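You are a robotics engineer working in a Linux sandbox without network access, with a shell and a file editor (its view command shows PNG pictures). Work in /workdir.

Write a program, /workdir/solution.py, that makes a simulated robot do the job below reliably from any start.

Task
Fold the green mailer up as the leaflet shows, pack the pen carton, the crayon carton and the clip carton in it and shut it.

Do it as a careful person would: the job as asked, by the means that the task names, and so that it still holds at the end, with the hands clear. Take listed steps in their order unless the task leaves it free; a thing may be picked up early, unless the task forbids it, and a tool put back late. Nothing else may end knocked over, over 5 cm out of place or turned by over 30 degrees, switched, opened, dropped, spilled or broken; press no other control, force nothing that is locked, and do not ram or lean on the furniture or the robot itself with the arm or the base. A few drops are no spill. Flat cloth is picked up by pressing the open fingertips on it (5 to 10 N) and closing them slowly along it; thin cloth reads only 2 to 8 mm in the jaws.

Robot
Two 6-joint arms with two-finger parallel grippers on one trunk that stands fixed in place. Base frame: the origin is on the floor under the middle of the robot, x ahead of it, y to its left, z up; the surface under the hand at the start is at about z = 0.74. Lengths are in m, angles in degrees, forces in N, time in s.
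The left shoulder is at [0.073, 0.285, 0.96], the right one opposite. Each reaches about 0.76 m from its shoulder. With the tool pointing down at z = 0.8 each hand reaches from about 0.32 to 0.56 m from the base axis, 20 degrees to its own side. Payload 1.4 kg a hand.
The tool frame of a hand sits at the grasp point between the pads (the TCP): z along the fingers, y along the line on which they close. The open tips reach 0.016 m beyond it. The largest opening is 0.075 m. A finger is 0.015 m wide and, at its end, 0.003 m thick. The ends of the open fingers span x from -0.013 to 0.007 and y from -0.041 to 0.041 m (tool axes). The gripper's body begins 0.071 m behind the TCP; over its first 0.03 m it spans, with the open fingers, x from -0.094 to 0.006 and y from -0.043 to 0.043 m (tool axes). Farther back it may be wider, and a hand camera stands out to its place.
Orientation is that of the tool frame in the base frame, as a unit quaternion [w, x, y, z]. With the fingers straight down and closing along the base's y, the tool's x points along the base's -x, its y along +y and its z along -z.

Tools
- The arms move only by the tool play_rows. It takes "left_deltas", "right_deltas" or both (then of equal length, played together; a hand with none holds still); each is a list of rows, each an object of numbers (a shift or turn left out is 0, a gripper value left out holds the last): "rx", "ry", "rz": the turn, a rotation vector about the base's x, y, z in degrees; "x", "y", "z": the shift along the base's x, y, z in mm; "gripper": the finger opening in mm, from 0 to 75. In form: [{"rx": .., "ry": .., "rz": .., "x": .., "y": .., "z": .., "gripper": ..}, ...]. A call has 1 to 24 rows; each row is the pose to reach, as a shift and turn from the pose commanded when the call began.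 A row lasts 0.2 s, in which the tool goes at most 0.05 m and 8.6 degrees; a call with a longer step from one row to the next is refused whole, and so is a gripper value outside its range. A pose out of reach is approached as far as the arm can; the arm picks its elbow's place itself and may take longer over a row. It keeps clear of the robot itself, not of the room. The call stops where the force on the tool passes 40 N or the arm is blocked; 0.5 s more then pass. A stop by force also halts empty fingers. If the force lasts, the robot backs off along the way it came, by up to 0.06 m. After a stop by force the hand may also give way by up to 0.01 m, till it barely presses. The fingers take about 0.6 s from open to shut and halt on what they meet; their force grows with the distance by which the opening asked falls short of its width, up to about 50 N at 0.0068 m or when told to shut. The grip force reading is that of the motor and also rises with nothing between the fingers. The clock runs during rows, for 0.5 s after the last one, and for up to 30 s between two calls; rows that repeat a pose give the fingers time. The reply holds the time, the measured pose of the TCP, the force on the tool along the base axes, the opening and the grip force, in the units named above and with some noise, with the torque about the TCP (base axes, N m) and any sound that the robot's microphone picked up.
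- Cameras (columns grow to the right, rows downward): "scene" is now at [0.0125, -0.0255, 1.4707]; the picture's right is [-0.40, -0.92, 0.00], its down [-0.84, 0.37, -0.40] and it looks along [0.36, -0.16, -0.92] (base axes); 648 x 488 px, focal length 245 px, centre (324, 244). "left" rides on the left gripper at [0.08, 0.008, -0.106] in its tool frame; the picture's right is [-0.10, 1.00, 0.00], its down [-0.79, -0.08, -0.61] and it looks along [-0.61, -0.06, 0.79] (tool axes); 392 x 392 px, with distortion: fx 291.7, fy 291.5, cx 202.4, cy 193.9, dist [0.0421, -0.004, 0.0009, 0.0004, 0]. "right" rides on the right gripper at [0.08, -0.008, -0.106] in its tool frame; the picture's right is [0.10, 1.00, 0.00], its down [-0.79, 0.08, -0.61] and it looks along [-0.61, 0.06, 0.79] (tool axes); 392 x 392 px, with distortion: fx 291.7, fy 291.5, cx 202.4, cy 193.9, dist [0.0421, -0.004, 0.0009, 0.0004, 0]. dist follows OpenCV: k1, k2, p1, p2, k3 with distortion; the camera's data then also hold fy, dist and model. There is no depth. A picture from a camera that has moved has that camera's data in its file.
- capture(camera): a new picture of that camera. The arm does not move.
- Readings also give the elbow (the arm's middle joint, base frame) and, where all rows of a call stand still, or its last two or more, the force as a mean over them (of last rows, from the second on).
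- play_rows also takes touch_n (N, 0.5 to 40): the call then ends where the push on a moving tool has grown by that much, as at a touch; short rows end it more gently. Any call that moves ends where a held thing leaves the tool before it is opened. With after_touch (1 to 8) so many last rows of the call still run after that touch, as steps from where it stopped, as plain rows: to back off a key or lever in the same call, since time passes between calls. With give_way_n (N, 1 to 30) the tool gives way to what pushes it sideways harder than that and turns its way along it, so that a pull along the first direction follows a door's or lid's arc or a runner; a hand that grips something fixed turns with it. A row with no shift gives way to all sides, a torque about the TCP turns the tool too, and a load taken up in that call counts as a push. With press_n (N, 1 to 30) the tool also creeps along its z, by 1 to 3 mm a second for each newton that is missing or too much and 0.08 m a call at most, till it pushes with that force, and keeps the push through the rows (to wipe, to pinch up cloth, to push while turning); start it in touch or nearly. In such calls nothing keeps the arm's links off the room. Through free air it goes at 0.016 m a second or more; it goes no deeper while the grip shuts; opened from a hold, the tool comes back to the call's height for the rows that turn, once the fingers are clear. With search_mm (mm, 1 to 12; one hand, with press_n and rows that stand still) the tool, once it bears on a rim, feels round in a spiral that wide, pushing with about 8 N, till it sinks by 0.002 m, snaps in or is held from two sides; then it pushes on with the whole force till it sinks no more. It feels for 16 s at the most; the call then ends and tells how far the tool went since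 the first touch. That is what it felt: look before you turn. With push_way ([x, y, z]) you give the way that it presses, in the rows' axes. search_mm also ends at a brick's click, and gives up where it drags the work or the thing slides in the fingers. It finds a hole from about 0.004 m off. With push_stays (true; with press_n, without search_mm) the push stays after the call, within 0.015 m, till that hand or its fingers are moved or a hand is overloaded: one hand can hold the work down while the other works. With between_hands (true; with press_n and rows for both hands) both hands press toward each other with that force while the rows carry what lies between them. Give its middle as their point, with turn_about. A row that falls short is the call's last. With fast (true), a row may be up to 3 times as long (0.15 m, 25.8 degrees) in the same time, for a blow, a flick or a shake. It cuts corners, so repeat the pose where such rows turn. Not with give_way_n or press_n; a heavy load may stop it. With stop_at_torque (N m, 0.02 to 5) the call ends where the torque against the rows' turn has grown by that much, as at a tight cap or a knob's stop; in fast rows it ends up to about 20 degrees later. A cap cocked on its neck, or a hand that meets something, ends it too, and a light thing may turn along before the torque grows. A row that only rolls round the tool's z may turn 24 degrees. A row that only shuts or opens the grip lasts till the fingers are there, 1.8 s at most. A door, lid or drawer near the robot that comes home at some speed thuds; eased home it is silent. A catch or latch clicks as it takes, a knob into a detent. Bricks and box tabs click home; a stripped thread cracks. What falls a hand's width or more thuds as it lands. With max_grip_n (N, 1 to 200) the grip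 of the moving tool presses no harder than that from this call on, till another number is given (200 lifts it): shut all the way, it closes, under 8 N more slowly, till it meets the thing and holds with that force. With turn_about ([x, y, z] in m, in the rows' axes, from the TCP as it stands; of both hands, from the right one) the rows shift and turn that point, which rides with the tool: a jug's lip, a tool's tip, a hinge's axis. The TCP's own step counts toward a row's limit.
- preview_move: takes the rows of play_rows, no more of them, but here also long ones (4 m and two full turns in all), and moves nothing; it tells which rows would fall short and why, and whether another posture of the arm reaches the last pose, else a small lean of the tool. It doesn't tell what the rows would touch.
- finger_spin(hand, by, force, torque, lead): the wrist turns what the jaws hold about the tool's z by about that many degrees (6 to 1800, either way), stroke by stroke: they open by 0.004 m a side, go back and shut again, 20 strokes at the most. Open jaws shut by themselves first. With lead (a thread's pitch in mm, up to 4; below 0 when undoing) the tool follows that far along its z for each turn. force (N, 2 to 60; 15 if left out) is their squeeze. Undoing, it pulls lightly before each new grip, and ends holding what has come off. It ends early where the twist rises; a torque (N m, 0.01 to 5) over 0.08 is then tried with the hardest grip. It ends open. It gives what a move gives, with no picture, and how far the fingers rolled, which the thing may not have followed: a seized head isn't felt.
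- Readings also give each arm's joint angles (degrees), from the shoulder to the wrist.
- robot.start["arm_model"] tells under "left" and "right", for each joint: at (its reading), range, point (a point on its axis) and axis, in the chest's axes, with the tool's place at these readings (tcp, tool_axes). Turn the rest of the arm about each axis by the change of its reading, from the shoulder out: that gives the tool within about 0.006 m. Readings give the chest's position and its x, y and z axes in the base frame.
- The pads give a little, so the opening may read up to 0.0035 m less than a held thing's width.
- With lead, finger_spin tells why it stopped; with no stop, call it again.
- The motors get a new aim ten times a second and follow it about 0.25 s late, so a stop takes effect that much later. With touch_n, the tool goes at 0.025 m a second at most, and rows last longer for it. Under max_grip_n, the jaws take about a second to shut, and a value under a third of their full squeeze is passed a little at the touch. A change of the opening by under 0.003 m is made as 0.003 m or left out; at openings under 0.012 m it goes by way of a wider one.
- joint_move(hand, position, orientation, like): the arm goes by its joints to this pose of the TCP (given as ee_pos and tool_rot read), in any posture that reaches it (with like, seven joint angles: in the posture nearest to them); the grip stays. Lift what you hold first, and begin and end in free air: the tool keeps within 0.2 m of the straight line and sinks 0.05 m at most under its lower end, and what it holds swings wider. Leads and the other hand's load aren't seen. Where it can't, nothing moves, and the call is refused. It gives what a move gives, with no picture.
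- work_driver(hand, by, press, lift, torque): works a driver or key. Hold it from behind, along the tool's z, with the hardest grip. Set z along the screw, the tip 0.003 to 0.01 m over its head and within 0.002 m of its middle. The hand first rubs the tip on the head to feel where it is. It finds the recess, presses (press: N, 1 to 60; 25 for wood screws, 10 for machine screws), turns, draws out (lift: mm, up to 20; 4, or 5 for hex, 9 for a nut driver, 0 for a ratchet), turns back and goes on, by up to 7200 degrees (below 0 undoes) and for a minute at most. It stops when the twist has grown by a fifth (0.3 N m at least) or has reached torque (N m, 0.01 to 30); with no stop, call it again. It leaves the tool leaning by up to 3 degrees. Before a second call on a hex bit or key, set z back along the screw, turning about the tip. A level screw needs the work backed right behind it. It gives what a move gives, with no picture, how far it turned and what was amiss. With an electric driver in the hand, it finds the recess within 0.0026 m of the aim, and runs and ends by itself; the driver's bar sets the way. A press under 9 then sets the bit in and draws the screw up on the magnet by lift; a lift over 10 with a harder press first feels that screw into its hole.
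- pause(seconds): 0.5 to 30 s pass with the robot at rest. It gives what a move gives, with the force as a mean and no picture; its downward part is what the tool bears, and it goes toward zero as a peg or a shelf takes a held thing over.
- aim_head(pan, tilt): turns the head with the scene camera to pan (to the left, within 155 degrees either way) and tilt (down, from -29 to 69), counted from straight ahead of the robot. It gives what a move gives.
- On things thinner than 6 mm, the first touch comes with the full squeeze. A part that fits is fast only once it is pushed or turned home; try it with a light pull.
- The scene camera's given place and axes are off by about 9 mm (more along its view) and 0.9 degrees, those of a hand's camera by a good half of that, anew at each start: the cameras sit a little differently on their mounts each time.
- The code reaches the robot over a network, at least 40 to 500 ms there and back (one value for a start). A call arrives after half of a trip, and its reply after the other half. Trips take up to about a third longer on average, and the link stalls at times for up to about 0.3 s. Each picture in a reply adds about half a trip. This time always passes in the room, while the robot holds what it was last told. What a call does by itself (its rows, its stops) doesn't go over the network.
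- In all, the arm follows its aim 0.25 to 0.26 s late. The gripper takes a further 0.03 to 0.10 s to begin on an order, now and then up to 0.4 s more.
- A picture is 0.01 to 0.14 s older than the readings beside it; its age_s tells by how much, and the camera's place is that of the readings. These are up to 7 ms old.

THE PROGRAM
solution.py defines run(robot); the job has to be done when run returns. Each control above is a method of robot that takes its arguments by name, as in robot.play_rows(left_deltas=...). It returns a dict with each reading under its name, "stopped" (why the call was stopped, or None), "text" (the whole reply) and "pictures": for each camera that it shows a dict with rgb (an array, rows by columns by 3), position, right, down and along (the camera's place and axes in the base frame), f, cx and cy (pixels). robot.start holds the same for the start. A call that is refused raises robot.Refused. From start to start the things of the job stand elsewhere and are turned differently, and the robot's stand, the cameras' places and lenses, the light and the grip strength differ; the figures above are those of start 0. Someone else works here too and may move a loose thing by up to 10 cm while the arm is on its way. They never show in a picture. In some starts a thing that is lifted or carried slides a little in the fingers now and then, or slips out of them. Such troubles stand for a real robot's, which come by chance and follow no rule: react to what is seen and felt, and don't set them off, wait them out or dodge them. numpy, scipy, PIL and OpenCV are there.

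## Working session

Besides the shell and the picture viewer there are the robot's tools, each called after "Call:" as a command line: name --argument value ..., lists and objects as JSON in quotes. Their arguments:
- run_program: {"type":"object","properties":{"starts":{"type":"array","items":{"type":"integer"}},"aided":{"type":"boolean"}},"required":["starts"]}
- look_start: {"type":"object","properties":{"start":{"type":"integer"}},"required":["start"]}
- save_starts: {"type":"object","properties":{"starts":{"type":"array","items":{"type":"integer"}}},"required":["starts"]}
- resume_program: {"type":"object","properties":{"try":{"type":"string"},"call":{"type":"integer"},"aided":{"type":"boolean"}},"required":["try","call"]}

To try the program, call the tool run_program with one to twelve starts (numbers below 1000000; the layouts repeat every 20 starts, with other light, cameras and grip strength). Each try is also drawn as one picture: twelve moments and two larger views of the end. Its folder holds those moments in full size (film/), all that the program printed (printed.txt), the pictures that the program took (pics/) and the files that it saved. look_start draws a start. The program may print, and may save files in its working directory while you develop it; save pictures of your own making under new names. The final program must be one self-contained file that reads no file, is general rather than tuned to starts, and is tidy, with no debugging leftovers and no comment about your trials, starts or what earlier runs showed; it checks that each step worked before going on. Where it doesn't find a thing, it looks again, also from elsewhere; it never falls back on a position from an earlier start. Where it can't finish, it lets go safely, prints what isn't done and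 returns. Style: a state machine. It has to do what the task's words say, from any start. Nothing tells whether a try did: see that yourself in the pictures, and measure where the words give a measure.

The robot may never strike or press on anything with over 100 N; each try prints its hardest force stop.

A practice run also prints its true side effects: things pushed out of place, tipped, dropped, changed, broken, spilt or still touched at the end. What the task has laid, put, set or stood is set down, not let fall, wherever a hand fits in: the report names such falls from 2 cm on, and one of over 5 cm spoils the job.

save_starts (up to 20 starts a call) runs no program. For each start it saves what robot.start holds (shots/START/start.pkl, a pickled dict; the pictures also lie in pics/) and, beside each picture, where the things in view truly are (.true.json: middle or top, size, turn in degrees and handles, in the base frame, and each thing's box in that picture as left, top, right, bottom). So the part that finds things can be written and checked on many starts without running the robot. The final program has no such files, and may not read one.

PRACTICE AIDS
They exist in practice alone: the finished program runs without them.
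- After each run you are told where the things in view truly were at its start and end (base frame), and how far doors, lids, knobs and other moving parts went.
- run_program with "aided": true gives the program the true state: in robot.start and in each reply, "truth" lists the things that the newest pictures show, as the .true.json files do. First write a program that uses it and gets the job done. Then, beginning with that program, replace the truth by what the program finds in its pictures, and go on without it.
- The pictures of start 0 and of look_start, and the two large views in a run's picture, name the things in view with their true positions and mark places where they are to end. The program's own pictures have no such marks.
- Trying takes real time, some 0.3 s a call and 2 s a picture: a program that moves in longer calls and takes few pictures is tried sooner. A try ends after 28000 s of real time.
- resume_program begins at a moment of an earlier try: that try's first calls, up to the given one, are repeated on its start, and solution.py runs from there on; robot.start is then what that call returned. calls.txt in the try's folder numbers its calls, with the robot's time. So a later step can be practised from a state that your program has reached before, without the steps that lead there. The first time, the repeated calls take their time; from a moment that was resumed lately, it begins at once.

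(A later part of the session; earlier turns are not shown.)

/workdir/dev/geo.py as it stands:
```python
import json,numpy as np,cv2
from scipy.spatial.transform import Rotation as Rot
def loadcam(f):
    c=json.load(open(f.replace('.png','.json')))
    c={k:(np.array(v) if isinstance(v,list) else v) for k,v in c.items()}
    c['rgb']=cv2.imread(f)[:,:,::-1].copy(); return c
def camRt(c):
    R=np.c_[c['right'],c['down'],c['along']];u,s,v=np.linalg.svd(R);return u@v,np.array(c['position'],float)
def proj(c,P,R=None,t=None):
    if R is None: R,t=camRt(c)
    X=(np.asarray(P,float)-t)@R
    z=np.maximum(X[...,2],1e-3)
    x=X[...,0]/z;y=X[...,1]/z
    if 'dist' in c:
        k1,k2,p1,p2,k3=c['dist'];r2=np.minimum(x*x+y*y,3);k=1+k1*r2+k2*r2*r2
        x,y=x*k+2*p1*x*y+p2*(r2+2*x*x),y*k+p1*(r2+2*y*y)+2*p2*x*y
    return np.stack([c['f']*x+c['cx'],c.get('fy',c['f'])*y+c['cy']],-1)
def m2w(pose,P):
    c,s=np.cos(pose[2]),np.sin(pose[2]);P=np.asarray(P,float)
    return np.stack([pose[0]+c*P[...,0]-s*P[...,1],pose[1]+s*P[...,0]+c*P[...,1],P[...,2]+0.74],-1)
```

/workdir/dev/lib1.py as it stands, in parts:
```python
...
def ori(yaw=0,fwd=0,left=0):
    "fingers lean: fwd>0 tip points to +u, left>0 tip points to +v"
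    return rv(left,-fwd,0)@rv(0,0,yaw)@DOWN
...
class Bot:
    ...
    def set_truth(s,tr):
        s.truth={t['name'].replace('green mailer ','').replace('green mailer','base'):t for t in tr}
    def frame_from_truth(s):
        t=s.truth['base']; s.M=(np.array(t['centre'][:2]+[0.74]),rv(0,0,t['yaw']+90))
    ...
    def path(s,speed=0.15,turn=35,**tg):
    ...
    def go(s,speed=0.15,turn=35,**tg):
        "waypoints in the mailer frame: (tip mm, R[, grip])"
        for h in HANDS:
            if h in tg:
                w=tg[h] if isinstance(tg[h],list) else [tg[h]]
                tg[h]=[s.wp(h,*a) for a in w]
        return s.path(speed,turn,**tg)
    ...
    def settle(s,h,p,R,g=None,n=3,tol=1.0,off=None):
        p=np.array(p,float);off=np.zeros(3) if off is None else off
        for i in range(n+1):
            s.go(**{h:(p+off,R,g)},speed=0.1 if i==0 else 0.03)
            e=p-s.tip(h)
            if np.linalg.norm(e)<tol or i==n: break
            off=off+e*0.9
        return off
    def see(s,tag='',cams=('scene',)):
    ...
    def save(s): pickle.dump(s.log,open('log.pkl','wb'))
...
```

Call:
run_program --starts '[8]' --aided true

```text
start 8: the program ran to its end; ended at 101 s after 51 calls; force stops 0; side effects: pen mailer is still touched; picture: runs/010_start8/film.png
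truly, at the start (base frame, m): green mailer middle [0.373, -0.047, 0.741], turned -86.0 degrees; pen carton middle [0.566, 0.187, 0.748], turned -64.0 degrees; green mailer inside top [0.377, -0.047, 0.743], turned -86.0 degrees; crayon carton middle [0.404, 0.281, 0.748], turned -97.0 degrees; clip carton middle [0.422, -0.38, 0.749], turned -116.0 degrees; green mailer right front ear middle [0.291, -0.179, 0.741], turned to -0.0 degrees (shut 90.0, open 0.0); green mailer front wall middle [0.28, -0.054, 0.741], turned to 0.0 degrees (shut 90.0, open 0.0); green mailer right outer wall middle [0.383, -0.187, 0.741], turned to -0.0 degrees (shut 90.0, open 0.0); green mailer right wall top middle [0.386, -0.226, 0.741], turned to 0.0 degrees (shut 90.0, open 0.0); green mailer right inner wall middle [0.389, -0.265, 0.741], turned to 0.0 degrees (shut 90.0, open 0.0); green mailer right back ear middle [0.473, -0.165, 0.741], turned to 0.0 degrees (shut 90.0, open 0.0); green mailer back wall middle [0.466, -0.04, 0.741], turned to -0.0 degrees (shut 90.0, open 0.0); green mailer left front ear middle [0.272, 0.071, 0.741], turned to -0.0 degrees (shut 90.0, open 0.0); green mailer left outer wall middle [0.363, 0.093, 0.741], turned to -0.0 degrees (shut 90.0, open 0.0); green mailer right lid wing middle [0.565, -0.152, 0.741], turned to 0.0 degrees (shut 90.0, open 0.0); green mailer left back ear middle [0.455, 0.085, 0.741], turned to 0.0 degrees (shut 90.0, open 0.0)
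truly, at the end (base frame, m): green mailer middle [0.373, -0.047, 0.741], turned -85.0 degrees; pen carton middle [0.566, 0.187, 0.748], turned -64.0 degrees; green mailer inside top [0.377, -0.046, 0.743], turned -85.0 degrees; crayon carton middle [0.404, 0.281, 0.748], turned -97.0 degrees; clip carton middle [0.422, -0.38, 0.749], turned -116.0 degrees; green mailer left outer wall middle [0.362, 0.093, 0.742], turned to 0.2 degrees (shut 90.0, open 0.0); green mailer right back ear middle [0.473, -0.14, 0.767], turned to 87.5 degrees (shut 90.0, open 0.0); green mailer left wall top middle [0.359, 0.133, 0.742], turned to -0.0 degrees (shut 90.0, open 0.0); green mailer left back ear middle [0.454, 0.086, 0.742], turned to 0.3 degrees (shut 90.0, open 0.0); green mailer right outer wall middle [0.385, -0.186, 0.742], turned to -0.0 degrees (shut 90.0, open 0.0); green mailer right wall top middle [0.388, -0.226, 0.742], turned to 0.0 degrees (shut 90.0, open 0.0); green mailer right lid wing middle [0.566, -0.15, 0.742], turned to -0.0 degrees (shut 90.0, open 0.0); green mailer left front ear middle [0.272, 0.071, 0.742], turned to 0.3 degrees (shut 90.0, open 0.0); green mailer right inner wall middle [0.391, -0.265, 0.742], turned to -0.0 degrees (shut 90.0, open 0.0); green mailer left inner wall middle [0.355, 0.172, 0.742], turned to -0.0 degrees (shut 90.0, open 0.0); green mailer back wall middle [0.466, -0.039, 0.742], turned to 0.0 degrees (shut 90.0, open 0.0)
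truly, parts that move: green mailer right front ear turns from 90 (shut) to 0 (open) degrees: -0 at the start, -0 to -0 on the way, -0 at the end; green mailer front wall turns from 90 (shut) to 0 (open) degrees: 0 at the start, 0 to 0 on the way, 0 at the end; green mailer right outer wall turns from 90 (shut) to 0 (open) degrees: -0 at the start, -0 to -0 on the way, -0 at the end; green mailer right wall top turns from 90 (shut) to 0 (open) degrees: 0 at the start, 0 to 0 on the way, 0 at the end; green mailer right inner wall turns from 90 (shut) to 0 (open) degrees: 0 at the start, 0 to 0 on the way, -0 at the end; green mailer right back ear turns from 90 (shut) to 0 (open) degrees: 0 at the start, 0 to 163.7 on the way, 87.5 at the end; green mailer back wall turns from 90 (shut) to 0 (open) degrees: -0 at the start, -0 to -0 on the way, 0 at the end; green mailer left front ear turns from 90 (shut) to 0 (open) degrees: -0 at the start, -0 to 0.3 on the way, 0.3 at the end
[-0.1 85.4  4.3] [ 0.1  0.9 20.5] R [  90.4 -146.6    7.6] [ 2.7 -4.2 -1.5]
lift 20 | rbe=8 | base (array([0., 0., 1.]), -86.0, 0) | L [-0.1 85.4  4.3] [ 0.7  1.5 20.6] R [  90.6 -146.2    9.1] [ 1.4 -4.9 -2.2]
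lift 25 | rbe=12 | base (array([0., 0., 1.]), -86.0, 0) | L [-0.  85.4  4.3] [ 1.2  1.9 21.4] R [  90.4 -145.5   11.5] [-1.1 -5.5 -1.5]
lift 30 | rbe=15 | base (array([0., 0., 1.]), -86.0, 0) | L [-0.1 85.5  4.3] [ 1.2  0.6 20.6] R [  90.8 -144.9   14.1] [ 1.8 -4.9 -2.6]
lift 40 | rbe=21 | base (array([0., 0., 1.]), -86.0, 0) | L [-0.1 85.5  4.3] [ 1.1  0.8 21.9] R [  90.6 -143.2   20. ] [-0.4 -5.1 -0.2]
lift 50 | rbe=29 | base (array([0., 0., 1.]), -86.0, 0) | L [-0.1 85.5  4.3] [-0.  -0.4 21.8] R [  90.7 -140.3   26.1] [ 1.8 -6.1  0.5]
released | rbe=10 | base (array([0., 0., 1.]), -85.0, 0) | L [-0.1 85.5  4.3] [ 0.7  1.  20.7] R [  90.2 -163.8   19.3] [2.4 0.8 0.6]
under | rbe=9 | base (array([0., 0., 1.]), -85.0, 0) | L [-0.1 85.7  4.3] [ 0.7  1.2 21.1] R [  93.7 -147.     3.8] [ 2.5 -5.7  3.8]
at 70 | rbe=52 | base (array([0., 0., 1.]), -85.0, 0) | L [-0.1 85.8  4.3] [ 0.7  0.9 21.3] R [  92.  -124.5   28.7] [ 1.8 -3.4 -1.1]
rel 70 | rbe=30 | base (array([0., 0., 1.]), -85.0, 0) | L [-0.2 85.8  4.3] [ 0.9  1.  20.4] R [  92.6 -138.4   11.7] [-1.8 -1.   1.1]
at 90 | rbe=70 | base (array([0., 0., 1.]), -85.0, 0) | L [-0.2 85.8  4.3] [ 0.8 -0.4 21.3] R [  91.4 -109.2   29.5] [ 2.1 -2.1 -1.4]
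rel 90 | rbe=34 | base (array([0., 0., 1.]), -85.0, 0) | L [-0.2 85.8  4.3] [ 1.2  1.2 21.1] R [  90.5 -136.    11.4] [-2.5  0.4  1.6]
at 120 | rbe=112 | base (array([0., 0., 1.]), -85.0, 0) | L [-0.2 85.8  4.3] [ 0.6  0.6 20.6] R [ 92.3 -88.7  31.6] [ 0.8 -1.8  0.9]
rel 120 | rbe=57 | base (array([0., 0., 1.]), -85.0, 0) | L [-0.2 85.8  4.3] [ 1.2 -0.4 21.1] R [  90.1 -138.    11. ] [-2.5  0.7  0.8]
at 150 | rbe=143 | base (array([0., 0., 1.]), -85.0, 0) | L [-0.2 85.8  4.3] [ 1.5 -0.7 21.1] R [ 93.  -73.9  23.7] [-1.3 -1.2  1. ]
rel 150 | rbe=75 | base (array([0., 0., 1.]), -85.0, 0) | L [-0.2 85.8  4.3] [ 0.6  0.6 21.3] R [  91.7 -137.9   11.7] [-1.5  0.5  1.5]
at 170 | rbe=164 | base (array([0., 0., 1.]), -85.0, 0) | L [-0.2 85.8  4.3] [ 1.6  0.3 20.9] R [ 94.  -65.9  15.6] [-0.3 -1.1  1. ]
rel 170 | rbe=88 | base (array([0., 0., 1.]), -85.0, 0) | L [-0.2 85.8  4.3] [ 1.6  0.7 20.9] R [  91.3 -134.8   11.8] [-2.   0.7  1.4]
wait | rbe=88 | base (array([0., 0., 1.]), -85.0, 0) | L [-0.2 85.8  4.3] [ 1.6  0.7 20.9] R [  91.3 -134.8   11.8] [-2.   0.7  1.4]
```

```bash
cd /workdir
cat > dev/t.py <<'EOF'
import sys;sys.path.insert(0,'dev')
from geo import *
ims=[]
for st in range(20):
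    c=loadcam(f'shots/{st}/pics/000_scene.png')
    X,Y=np.meshgrid(np.arange(1000,50,-3),np.arange(700,-700,-3),indexing='ij')
    uv=proj(c,np.stack([X/1000,Y/1000,0*X+0.741],-1)).astype(np.float32)
    im=cv2.remap(c['rgb'],uv[...,0]-.5,uv[...,1]-.5,cv2.INTER_LINEAR).copy()
    for x in (200,300,400): cv2.line(im,(0,(1000-x)//3),(25,(1000-x)//3),(255,0,0),1); cv2.circle(im,(233,(1000-x)//3),1,(255,0,0),-1)
    cv2.putText(im,str(st),(5,20),0,0.7,(255,255,0),2)
    ims.append(im)
cv2.imwrite('v/a.png',np.vstack([np.hstack(ims[i*4:i*4+4]) for i in range(5)])[:,:,::-1])
EOF
python3 dev/t.py
```

```text
(no output)
```

View /workdir/v/a.png

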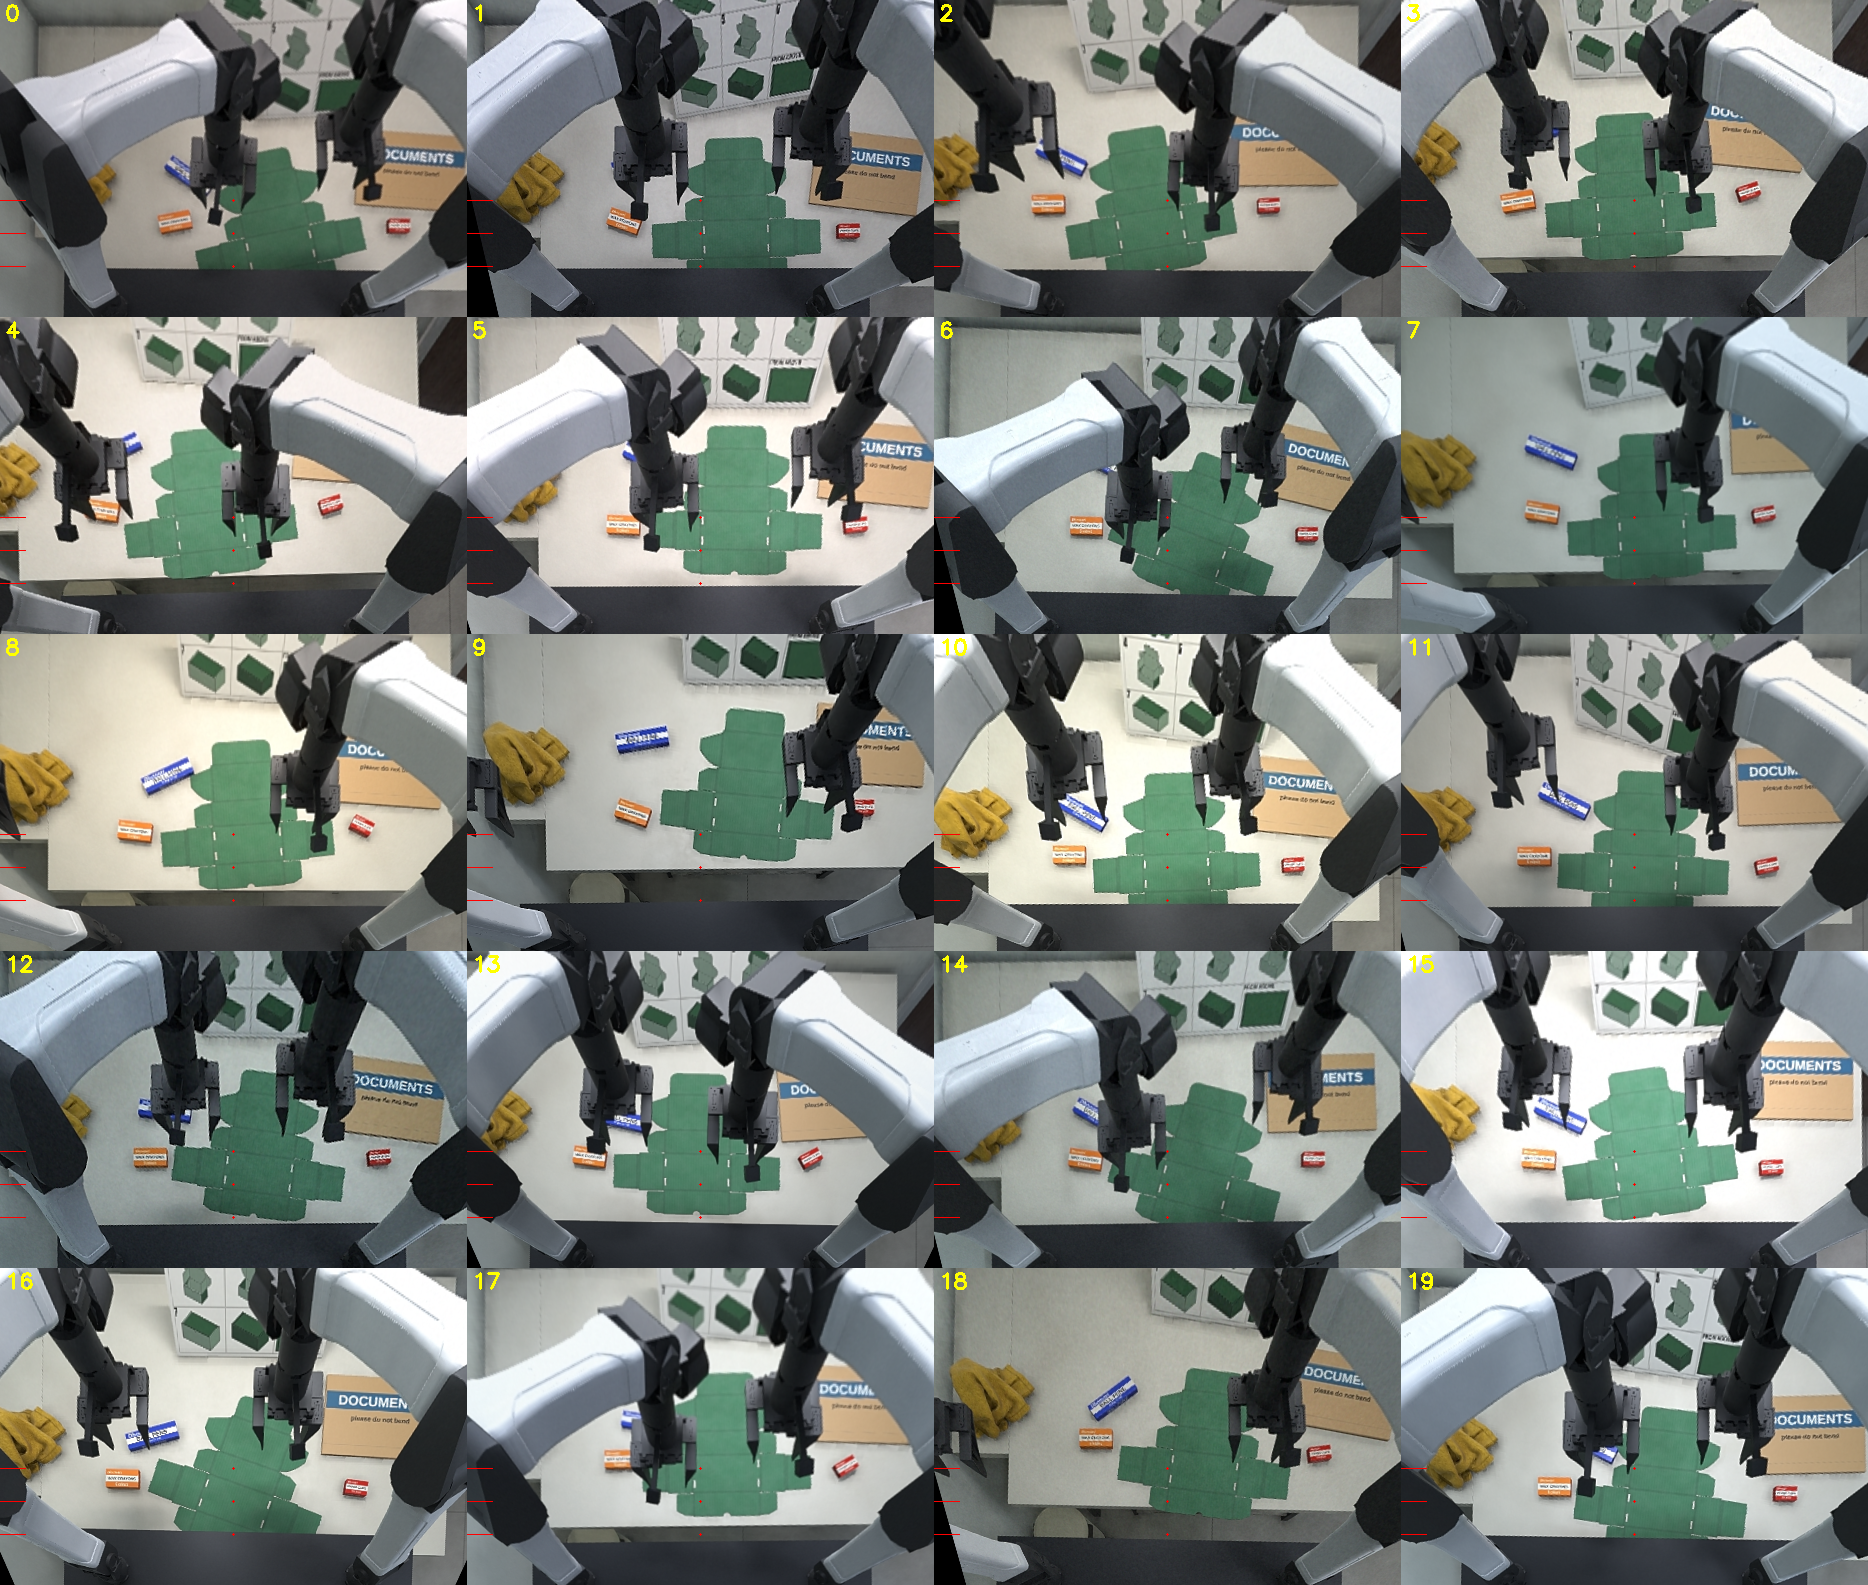

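```bash
cd /workdir; cat > dev/model.py <<'EOF'
import numpy as np
from scipy.spatial.transform import Rotation as Rot
MID=1.5
# name: parent, hinge point (u,v), hinge axis (u,v), outline in flat coordinates
def _panels():
    P={'base':(None,None,None,[(-56.5,-103.4),(56.5,-103.4),(56.5,103.4),(-56.5,103.4)])}
    notch=[(-129.3+10*np.sin(a),10*np.cos(a)) for a in np.linspace(0,np.pi,5)]
    P['front wall']=('base',(-56.5,0),(0,1),[(-56.5,-100),(-56.5,100),(-129.3,100)]+notch+[(-129.3,-100)])
    P['back wall']=('base',(56.5,0),(0,-1),[(56.5,-100),(129.5,-100),(129.5,100),(56.5,100)])
    P['lid']=('back wall',(129.5,0),(0,-1),[(129.5,-92),(239.3,-92),(239.3,92),(129.5,92)])
    P['tuck']=('lid',(239.3,0),(0,-1),[(239.3,-87),(285,-87),(295,-84.3),(302.3,-77),(305,-67),(305,67),(302.3,77),(295,84.3),(285,87),(239.3,87)])
    for side,s in(('left',1),('right',-1)):
        m=lambda pts:[(u,s*v) for u,v in pts]
        for end,e in(('front',-1),('back',1)):
            P[f'{side} {end} ear']=(f'{end} wall',(0,s*100),(s,0),m([(e*u,v) for u,v in[(60,100),(127.3,100),(127.3,128),(113,150.5),(63,150.5),(60,147)]]))
        P[f'{side} outer wall']=('base',(0,s*103.4),(s,0),m([(-56.5,103.4),(56.5,103.4),(56.5,176.4),(-56.5,176.4)]))
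        P[f'{side} wall top']=(f'{side} outer wall',(0,s*176.4),(s,0),m([(-53,176.4),(53,176.4),(53,183.1),(-53,183.1)]))
        P[f'{side} inner wall']=(f'{side} wall top',(0,s*183.1),(s,0),m([(-53,183.1),(53,183.1),(49.5,252.5),(-49.5,252.5)]))
        P[f'{side} lid wing']=('lid',(0,s*92),(s,0),m([(131,92),(234,92),(210,154),(178,154),(158,138),(143,120),(134,104)]))
    return P
PANELS=_panels()
def frames(ang):
    "panel -> (R,t) taking flat coordinates to folded ones"
    F={'base':(np.eye(3),np.zeros(3))}
    for n,(par,pt,ax,_) in PANELS.items():
        if par is None: continue
        R=Rot.from_rotvec(np.radians(ang.get(n,0))*np.array([ax[0],ax[1],0.])).as_matrix();c=np.array([pt[0],pt[1],MID])
        Rp,tp=F[par];F[n]=(Rp@R,Rp@(c-R@c)+tp)
    return F
def on(panel,ang,p,R=None):
    Rp,tp=frames(ang)[panel]
    return Rp@np.array(p,float)+tp if R is None else (Rp@np.array(p,float)+tp,Rp@R)
EOF
cat > dev/e3.py <<'EOF'
def peel(b,h,edge,inward,length,R,g,T,top=45,N=5.5):
    edge=np.array([edge[0],edge[1],0.]);d=np.array([inward[0],inward[1],0.]);up=np.array([0,0,1.])
    b.T[h]=np.array(T)
    b.go(**{h:(edge-15*d+45*up,R,g)})
    b.settle(h,edge-7*d+9*up,R,n=2)
    b.go(**{h:[(edge-6*d+2*up,R,g,-3*up),(edge-6*d+2*up,R,g,-3*up),(edge-d+2*up,R,g,N*d-3*up),(edge-d+2*up,R,g,N*d-3*up)]},speed=0.03)
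    b.see('engaged',(h,))
    w=[]
    for t in np.radians(np.arange(0,top+1,5)):
        rad=-d*np.cos(t)+up*np.sin(t);tan=d*np.sin(t)+up*np.cos(t)
        w.append((edge+length*d+(length-2)*rad+2*up,R,g,-(N-.5)*rad+2.5*tan))
    b.go(**{h:w},speed=0.025)
    b.see('peeled',(h,))
    t=np.radians(top)
    b.go(**{h:[(edge+length*d+(length+14)*(-d*np.cos(t-.2)+up*np.sin(t-.2)),R,g),(edge-20*d+20*up,R,g)]},speed=0.06)
    b.see('let go',(h,))
def job(b):
    b.set_truth(b.r.start['truth']); b.frame_from_truth()
    L=ori(0,25,-20)
    b.go(left=((-35,40,120),L,0),right=((120,-175,120),ori(0,25,10),60))
    b.go(left=((-35,40,10),L))
    b.go(left=((-35,40,6),L,0,(0,0,-25)),speed=0.04)
    peel(b,'right',(194,-154),(0,1),62,ori(0,20,10),60,(0,-.03,.016),N=4.5)
    R=ori(0,0,45)
    b.T['right']=np.array((0,-.02,.016))
    b.go(right=[((192,-180,20),R,40),((192,-170,7),R,40)])
    b.go(right=[((192,-140,7),R,40),((192,-122,12),R,40)],speed=0.04)
    b.see('under',('scene','right'))
    b.T['right']=np.array((0,0,.016))
    Rl=ori(0,0,90);pl=(192,-92-28,1.5)
    A={'right lid wing':45}
    b.go(right=on('right lid wing',A,pl,Rl)+(12,),speed=0.03)
    b.go(right=on('right lid wing',A,pl,Rl)+(0,),speed=0.03)
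    b.see('gripped',('scene','right'));print(b.last['right_gripper_width'])
    for seg in ([(t,t) for t in range(0,46,5)],[(t,45) for t in range(50,91,5)],[(t,45) for t in range(95,131,5)],[(t,45) for t in range(135,161,5)]):
        b.go(right=[on('right lid wing',dict(A,**{'back wall':bw,'lid':ph-bw}),pl,Rl) for bw,ph in seg],speed=0.04)
        b.see(f'carry {seg[-1]}',('scene',))
    b.go(right=[on('right lid wing',dict(A,**{'back wall':bw,'lid':45-bw}),pl,Rl) for bw in range(155,84,-5)],speed=0.05)
    p,R=on('right lid wing',dict(A,**{'back wall':85,'lid':-40}),pl,Rl)
    b.go(right=[(p,R,40),(p,R,40),(p,R,40),(p-R[:,2]*60,R,40)],speed=0.05)
    b.see('free',('scene','right'))
EOF
cat dev/kin.py dev/model.py dev/lib1.py dev/e3.py > solution.py
cat > dev/show.py <<'EOF'
import sys,glob,json
from PIL import Image,ImageDraw
# show.py [run] [first] [last] : contact sheet of a run's pictures, scene cropped about the mailer
runs=sorted(glob.glob('runs/*'),key=lambda s:int(s.split('/')[1].split('_')[0]))
a=sys.argv[1:]
run=runs[-1] if not a or a[0]=='-' else glob.glob(f'runs/{a[0]}_*')[0]
fs=[f for f in sorted(glob.glob(run+'/pics/*.png')) if '/000_' not in f]
if len(a)>1: fs=eval('fs['+a[1]+']') if ':' in a[1] else [fs[int(i)] for i in a[1].split(',')]
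import numpy as np
S=int(a[2]) if len(a)>2 else 440
cols=min(len(fs),max(1,1800//S));ims=[]
for f in fs:
    im=Image.open(f).convert('RGB')
    if im.width==im.height: im=im.rotate(180)
    else:
        c=json.load(open(f.replace('.png','.json')));X=np.array([0.37,0,0.8])-c['position'];z=X@c['along']
        u=c['cx']+c['f']*(X@c['right'])/z;v=c['cy']+c['f']*(X@c['down'])/z;r=c['f']*0.36
        im=im.crop((int(u-r),int(v-r),int(u+r),int(v+r)))
    im=im.resize((S,S),Image.LANCZOS);ImageDraw.Draw(im).text((3,3),f.split('/')[-1],fill=(255,0,0));ims.append(im)
W=Image.new('RGB',(cols*S,((len(ims)+cols-1)//cols)*S))
for j,im in enumerate(ims): W.paste(im,((j%cols)*S,(j//cols)*S))
W.save('v/a.png');print(run,len(fs))
EOF
```

```text
(no output)
```

Call:
run_program --starts '[13]' --aided true

```text
start 13: the program ran to its end; ended at 46 s after 32 calls; force stops 0; side effects: none; picture: runs/011_start13/film.png
truly, at the start (base frame, m): green mailer middle [0.344, 0.01, 0.741], turned -90.0 degrees; pen carton middle [0.496, 0.235, 0.748], turned -101.0 degrees; green mailer inside top [0.348, 0.01, 0.743], turned -90.0 degrees; crayon carton middle [0.382, 0.333, 0.748], turned -97.0 degrees; clip carton middle [0.391, -0.336, 0.749], turned -61.0 degrees; green mailer left outer wall middle [0.344, 0.15, 0.741], turned to -0.0 degrees (shut 90.0, open 0.0); green mailer right front ear middle [0.253, -0.116, 0.741], turned to -0.0 degrees (shut 90.0, open 0.0); green mailer left front ear middle [0.253, 0.135, 0.741], turned to -0.0 degrees (shut 90.0, open 0.0); green mailer left wall top middle [0.344, 0.189, 0.741], turned to 0.0 degrees (shut 90.0, open 0.0); green mailer front wall middle [0.252, 0.01, 0.741], turned to 0.0 degrees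 (shut 90.0, open 0.0); green mailer left inner wall middle [0.344, 0.229, 0.741], turned to 0.0 degrees (shut 90.0, open 0.0); green mailer right outer wall middle [0.344, -0.13, 0.741], turned to -0.0 degrees (shut 90.0, open 0.0); green mailer right wall top middle [0.345, -0.17, 0.741], turned to 0.0 degrees (shut 90.0, open 0.0); green mailer left back ear middle [0.436, 0.135, 0.741], turned to 0.0 degrees (shut 90.0, open 0.0); green mailer right inner wall middle [0.345, -0.21, 0.741], turned to 0.0 degrees (shut 90.0, open 0.0); green mailer right back ear middle [0.436, -0.116, 0.741], turned to 0.0 degrees (shut 90.0, open 0.0)
truly, at the end (base frame, m): green mailer middle [0.343, 0.022, 0.741], turned -88.0 degrees; pen carton middle [0.492, 0.244, 0.748], turned -105.0 degrees; green mailer inside top [0.347, 0.022, 0.743], turned -88.0 degrees; crayon carton middle [0.382, 0.333, 0.748], turned -97.0 degrees; clip carton middle [0.391, -0.336, 0.749], turned -61.0 degrees; green mailer front wall middle [0.251, 0.018, 0.742], turned to 0.0 degrees (shut 90.0, open 0.0); green mailer left front ear middle [0.247, 0.144, 0.742], turned to 0.0 degrees (shut 90.0, open 0.0); green mailer left outer wall middle [0.338, 0.162, 0.742], turned to 0.0 degrees (shut 90.0, open 0.0); green mailer back wall middle [0.437, 0.026, 0.741], turned to 0.0 degrees (shut 90.0, open 0.0); green mailer left wall top middle [0.336, 0.202, 0.742], turned to 0.0 degrees (shut 90.0, open 0.0); green mailer left back ear middle [0.43, 0.151, 0.742], turned to 0.0 degrees (shut 90.0, open 0.0); green mailer right wall top middle [0.351, -0.157, 0.742], turned to -0.0 degrees (shut 90.0, open 0.0); green mailer right outer wall middle [0.349, -0.118, 0.742], turned to 0.0 degrees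 (shut 90.0, open 0.0); green mailer right inner wall middle [0.353, -0.197, 0.742], turned to -0.0 degrees (shut 90.0, open 0.0); green mailer right back ear middle [0.44, -0.099, 0.742], turned to 0.0 degrees (shut 90.0, open 0.0); green mailer right front ear middle [0.257, -0.107, 0.742], turned to 0.0 degrees (shut 90.0, open 0.0)
truly, parts that move: green mailer left outer wall turns from 90 (shut) to 0 (open) degrees: -0 at the start, -0 to -0 on the way, 0 at the end; green mailer right front ear turns from 90 (shut) to 0 (open) degrees: -0 at the start, -0 to -0 on the way, 0 at the end; green mailer left front ear turns from 90 (shut) to 0 (open) degrees: -0 at the start, -0 to -0 on the way, 0 at the end; green mailer left wall top turns from 90 (shut) to 0 (open) degrees: 0 at the start, 0 to 0 on the way, 0 at the end; green mailer front wall turns from 90 (shut) to 0 (open) degrees: 0 at the start, 0 to 0 on the way, 0 at the end; green mailer left inner wall turns from 90 (shut) to 0 (open) degrees: 0 at the start, 0 to 0 on the way, -0 at the end; green mailer right outer wall turns from 90 (shut) to 0 (open) degrees: -0 at the start, -0 to -0 on the way, 0 at the end; green mailer right wall top turns from 90 (shut) to 0 (open) degrees: 0 at the start, 0 to 0 on the way, -0 at the end
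  !! {'left hand out of reach, approached as far as the arm can': "row 3 (row 3: the arm would meet the robot's body; short by 0.01 m and 0.0 degrees)"} None
  !! {'left hand out of reach, approached as far as the arm can': "row 1 (row 1: the arm would meet the robot's body; short by 0.007 m and 1.0 degrees)"} None
engaged |  | base (array([-2.,  7.,  1.]), -89.0, 0) | L [-35.   39.6  50.6] [-0.2  0.2  0.7] R [ 190.  -138.7    5.2] [-2.7 -2.4  3.2]
peeled |  | base (array([-1., 12.,  1.]), -88.0, 0) | L [-35.   39.6  50.5] [-0.4  0.8  1.4] R [ 190.7 -105.5   40.6] [-0.8 -1.2 -0.7]
let go |  | base (array([-1., 12.,  1.]), -88.0, 0) | L [-35.   39.6  50.5] [-0.9  1.7  0.7] R [ 193.9 -172.3   20.5] [1.7 0.4 0.4]
under |  | base (array([-1., 12.,  1.]), -88.0, 0) | L [-35.   39.6  50.4] [0.3 0.6 0.9] R [ 191.7 -124.4   13.6] [-1.4 -0.3  0.2]
gripped |  | base (array([-1., 12.,  1.]), -88.0, 0) | L [-35.   39.6  50.4] [0.6 0.7 1.4] R [ 193.7 -111.9   26.6] [-2.3 -0.4 -0.2]
0.0
carry (45, 45) |  | base (array([-1., 12.,  1.]), -88.0, 0) | L [-35.1  39.6  50.2] [-1.1  1.8  1.2] R [ 138.1 -112.7  107.6] [ 2.8 -0.1 -1. ]
carry (90, 45) |  | base (array([-1., 12.,  1.]), -88.0, 0) | L [-35.1  39.6  50.2] [-1.1  0.   0.5] R [  86.4 -112.   129.5] [ 0.8 -0.6  0.5]
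carry (130, 45) |  | base (array([-1., 12.,  1.]), -88.0, 0) | L [-35.1  39.6  50.1] [-0.1  0.4  0.6] R [  40.4 -112.7  113.4] [ 2.2 -0.9  0.6]
carry (160, 45) |  | base (array([-1., 12.,  1.]), -88.0, 0) | L [-35.1  39.6  50.1] [-0.2  0.4  1.1] R [  19.8 -111.4   87.9] [-0.1 -0.3  1.8]
free |  | base (array([-1., 12.,  1.]), -88.0, 0) | L [-35.1  39.6  50. ] [-1.   0.1  0.3] R [  65.9 -153.7  161.5] [2.4 0.7 0.1]
```

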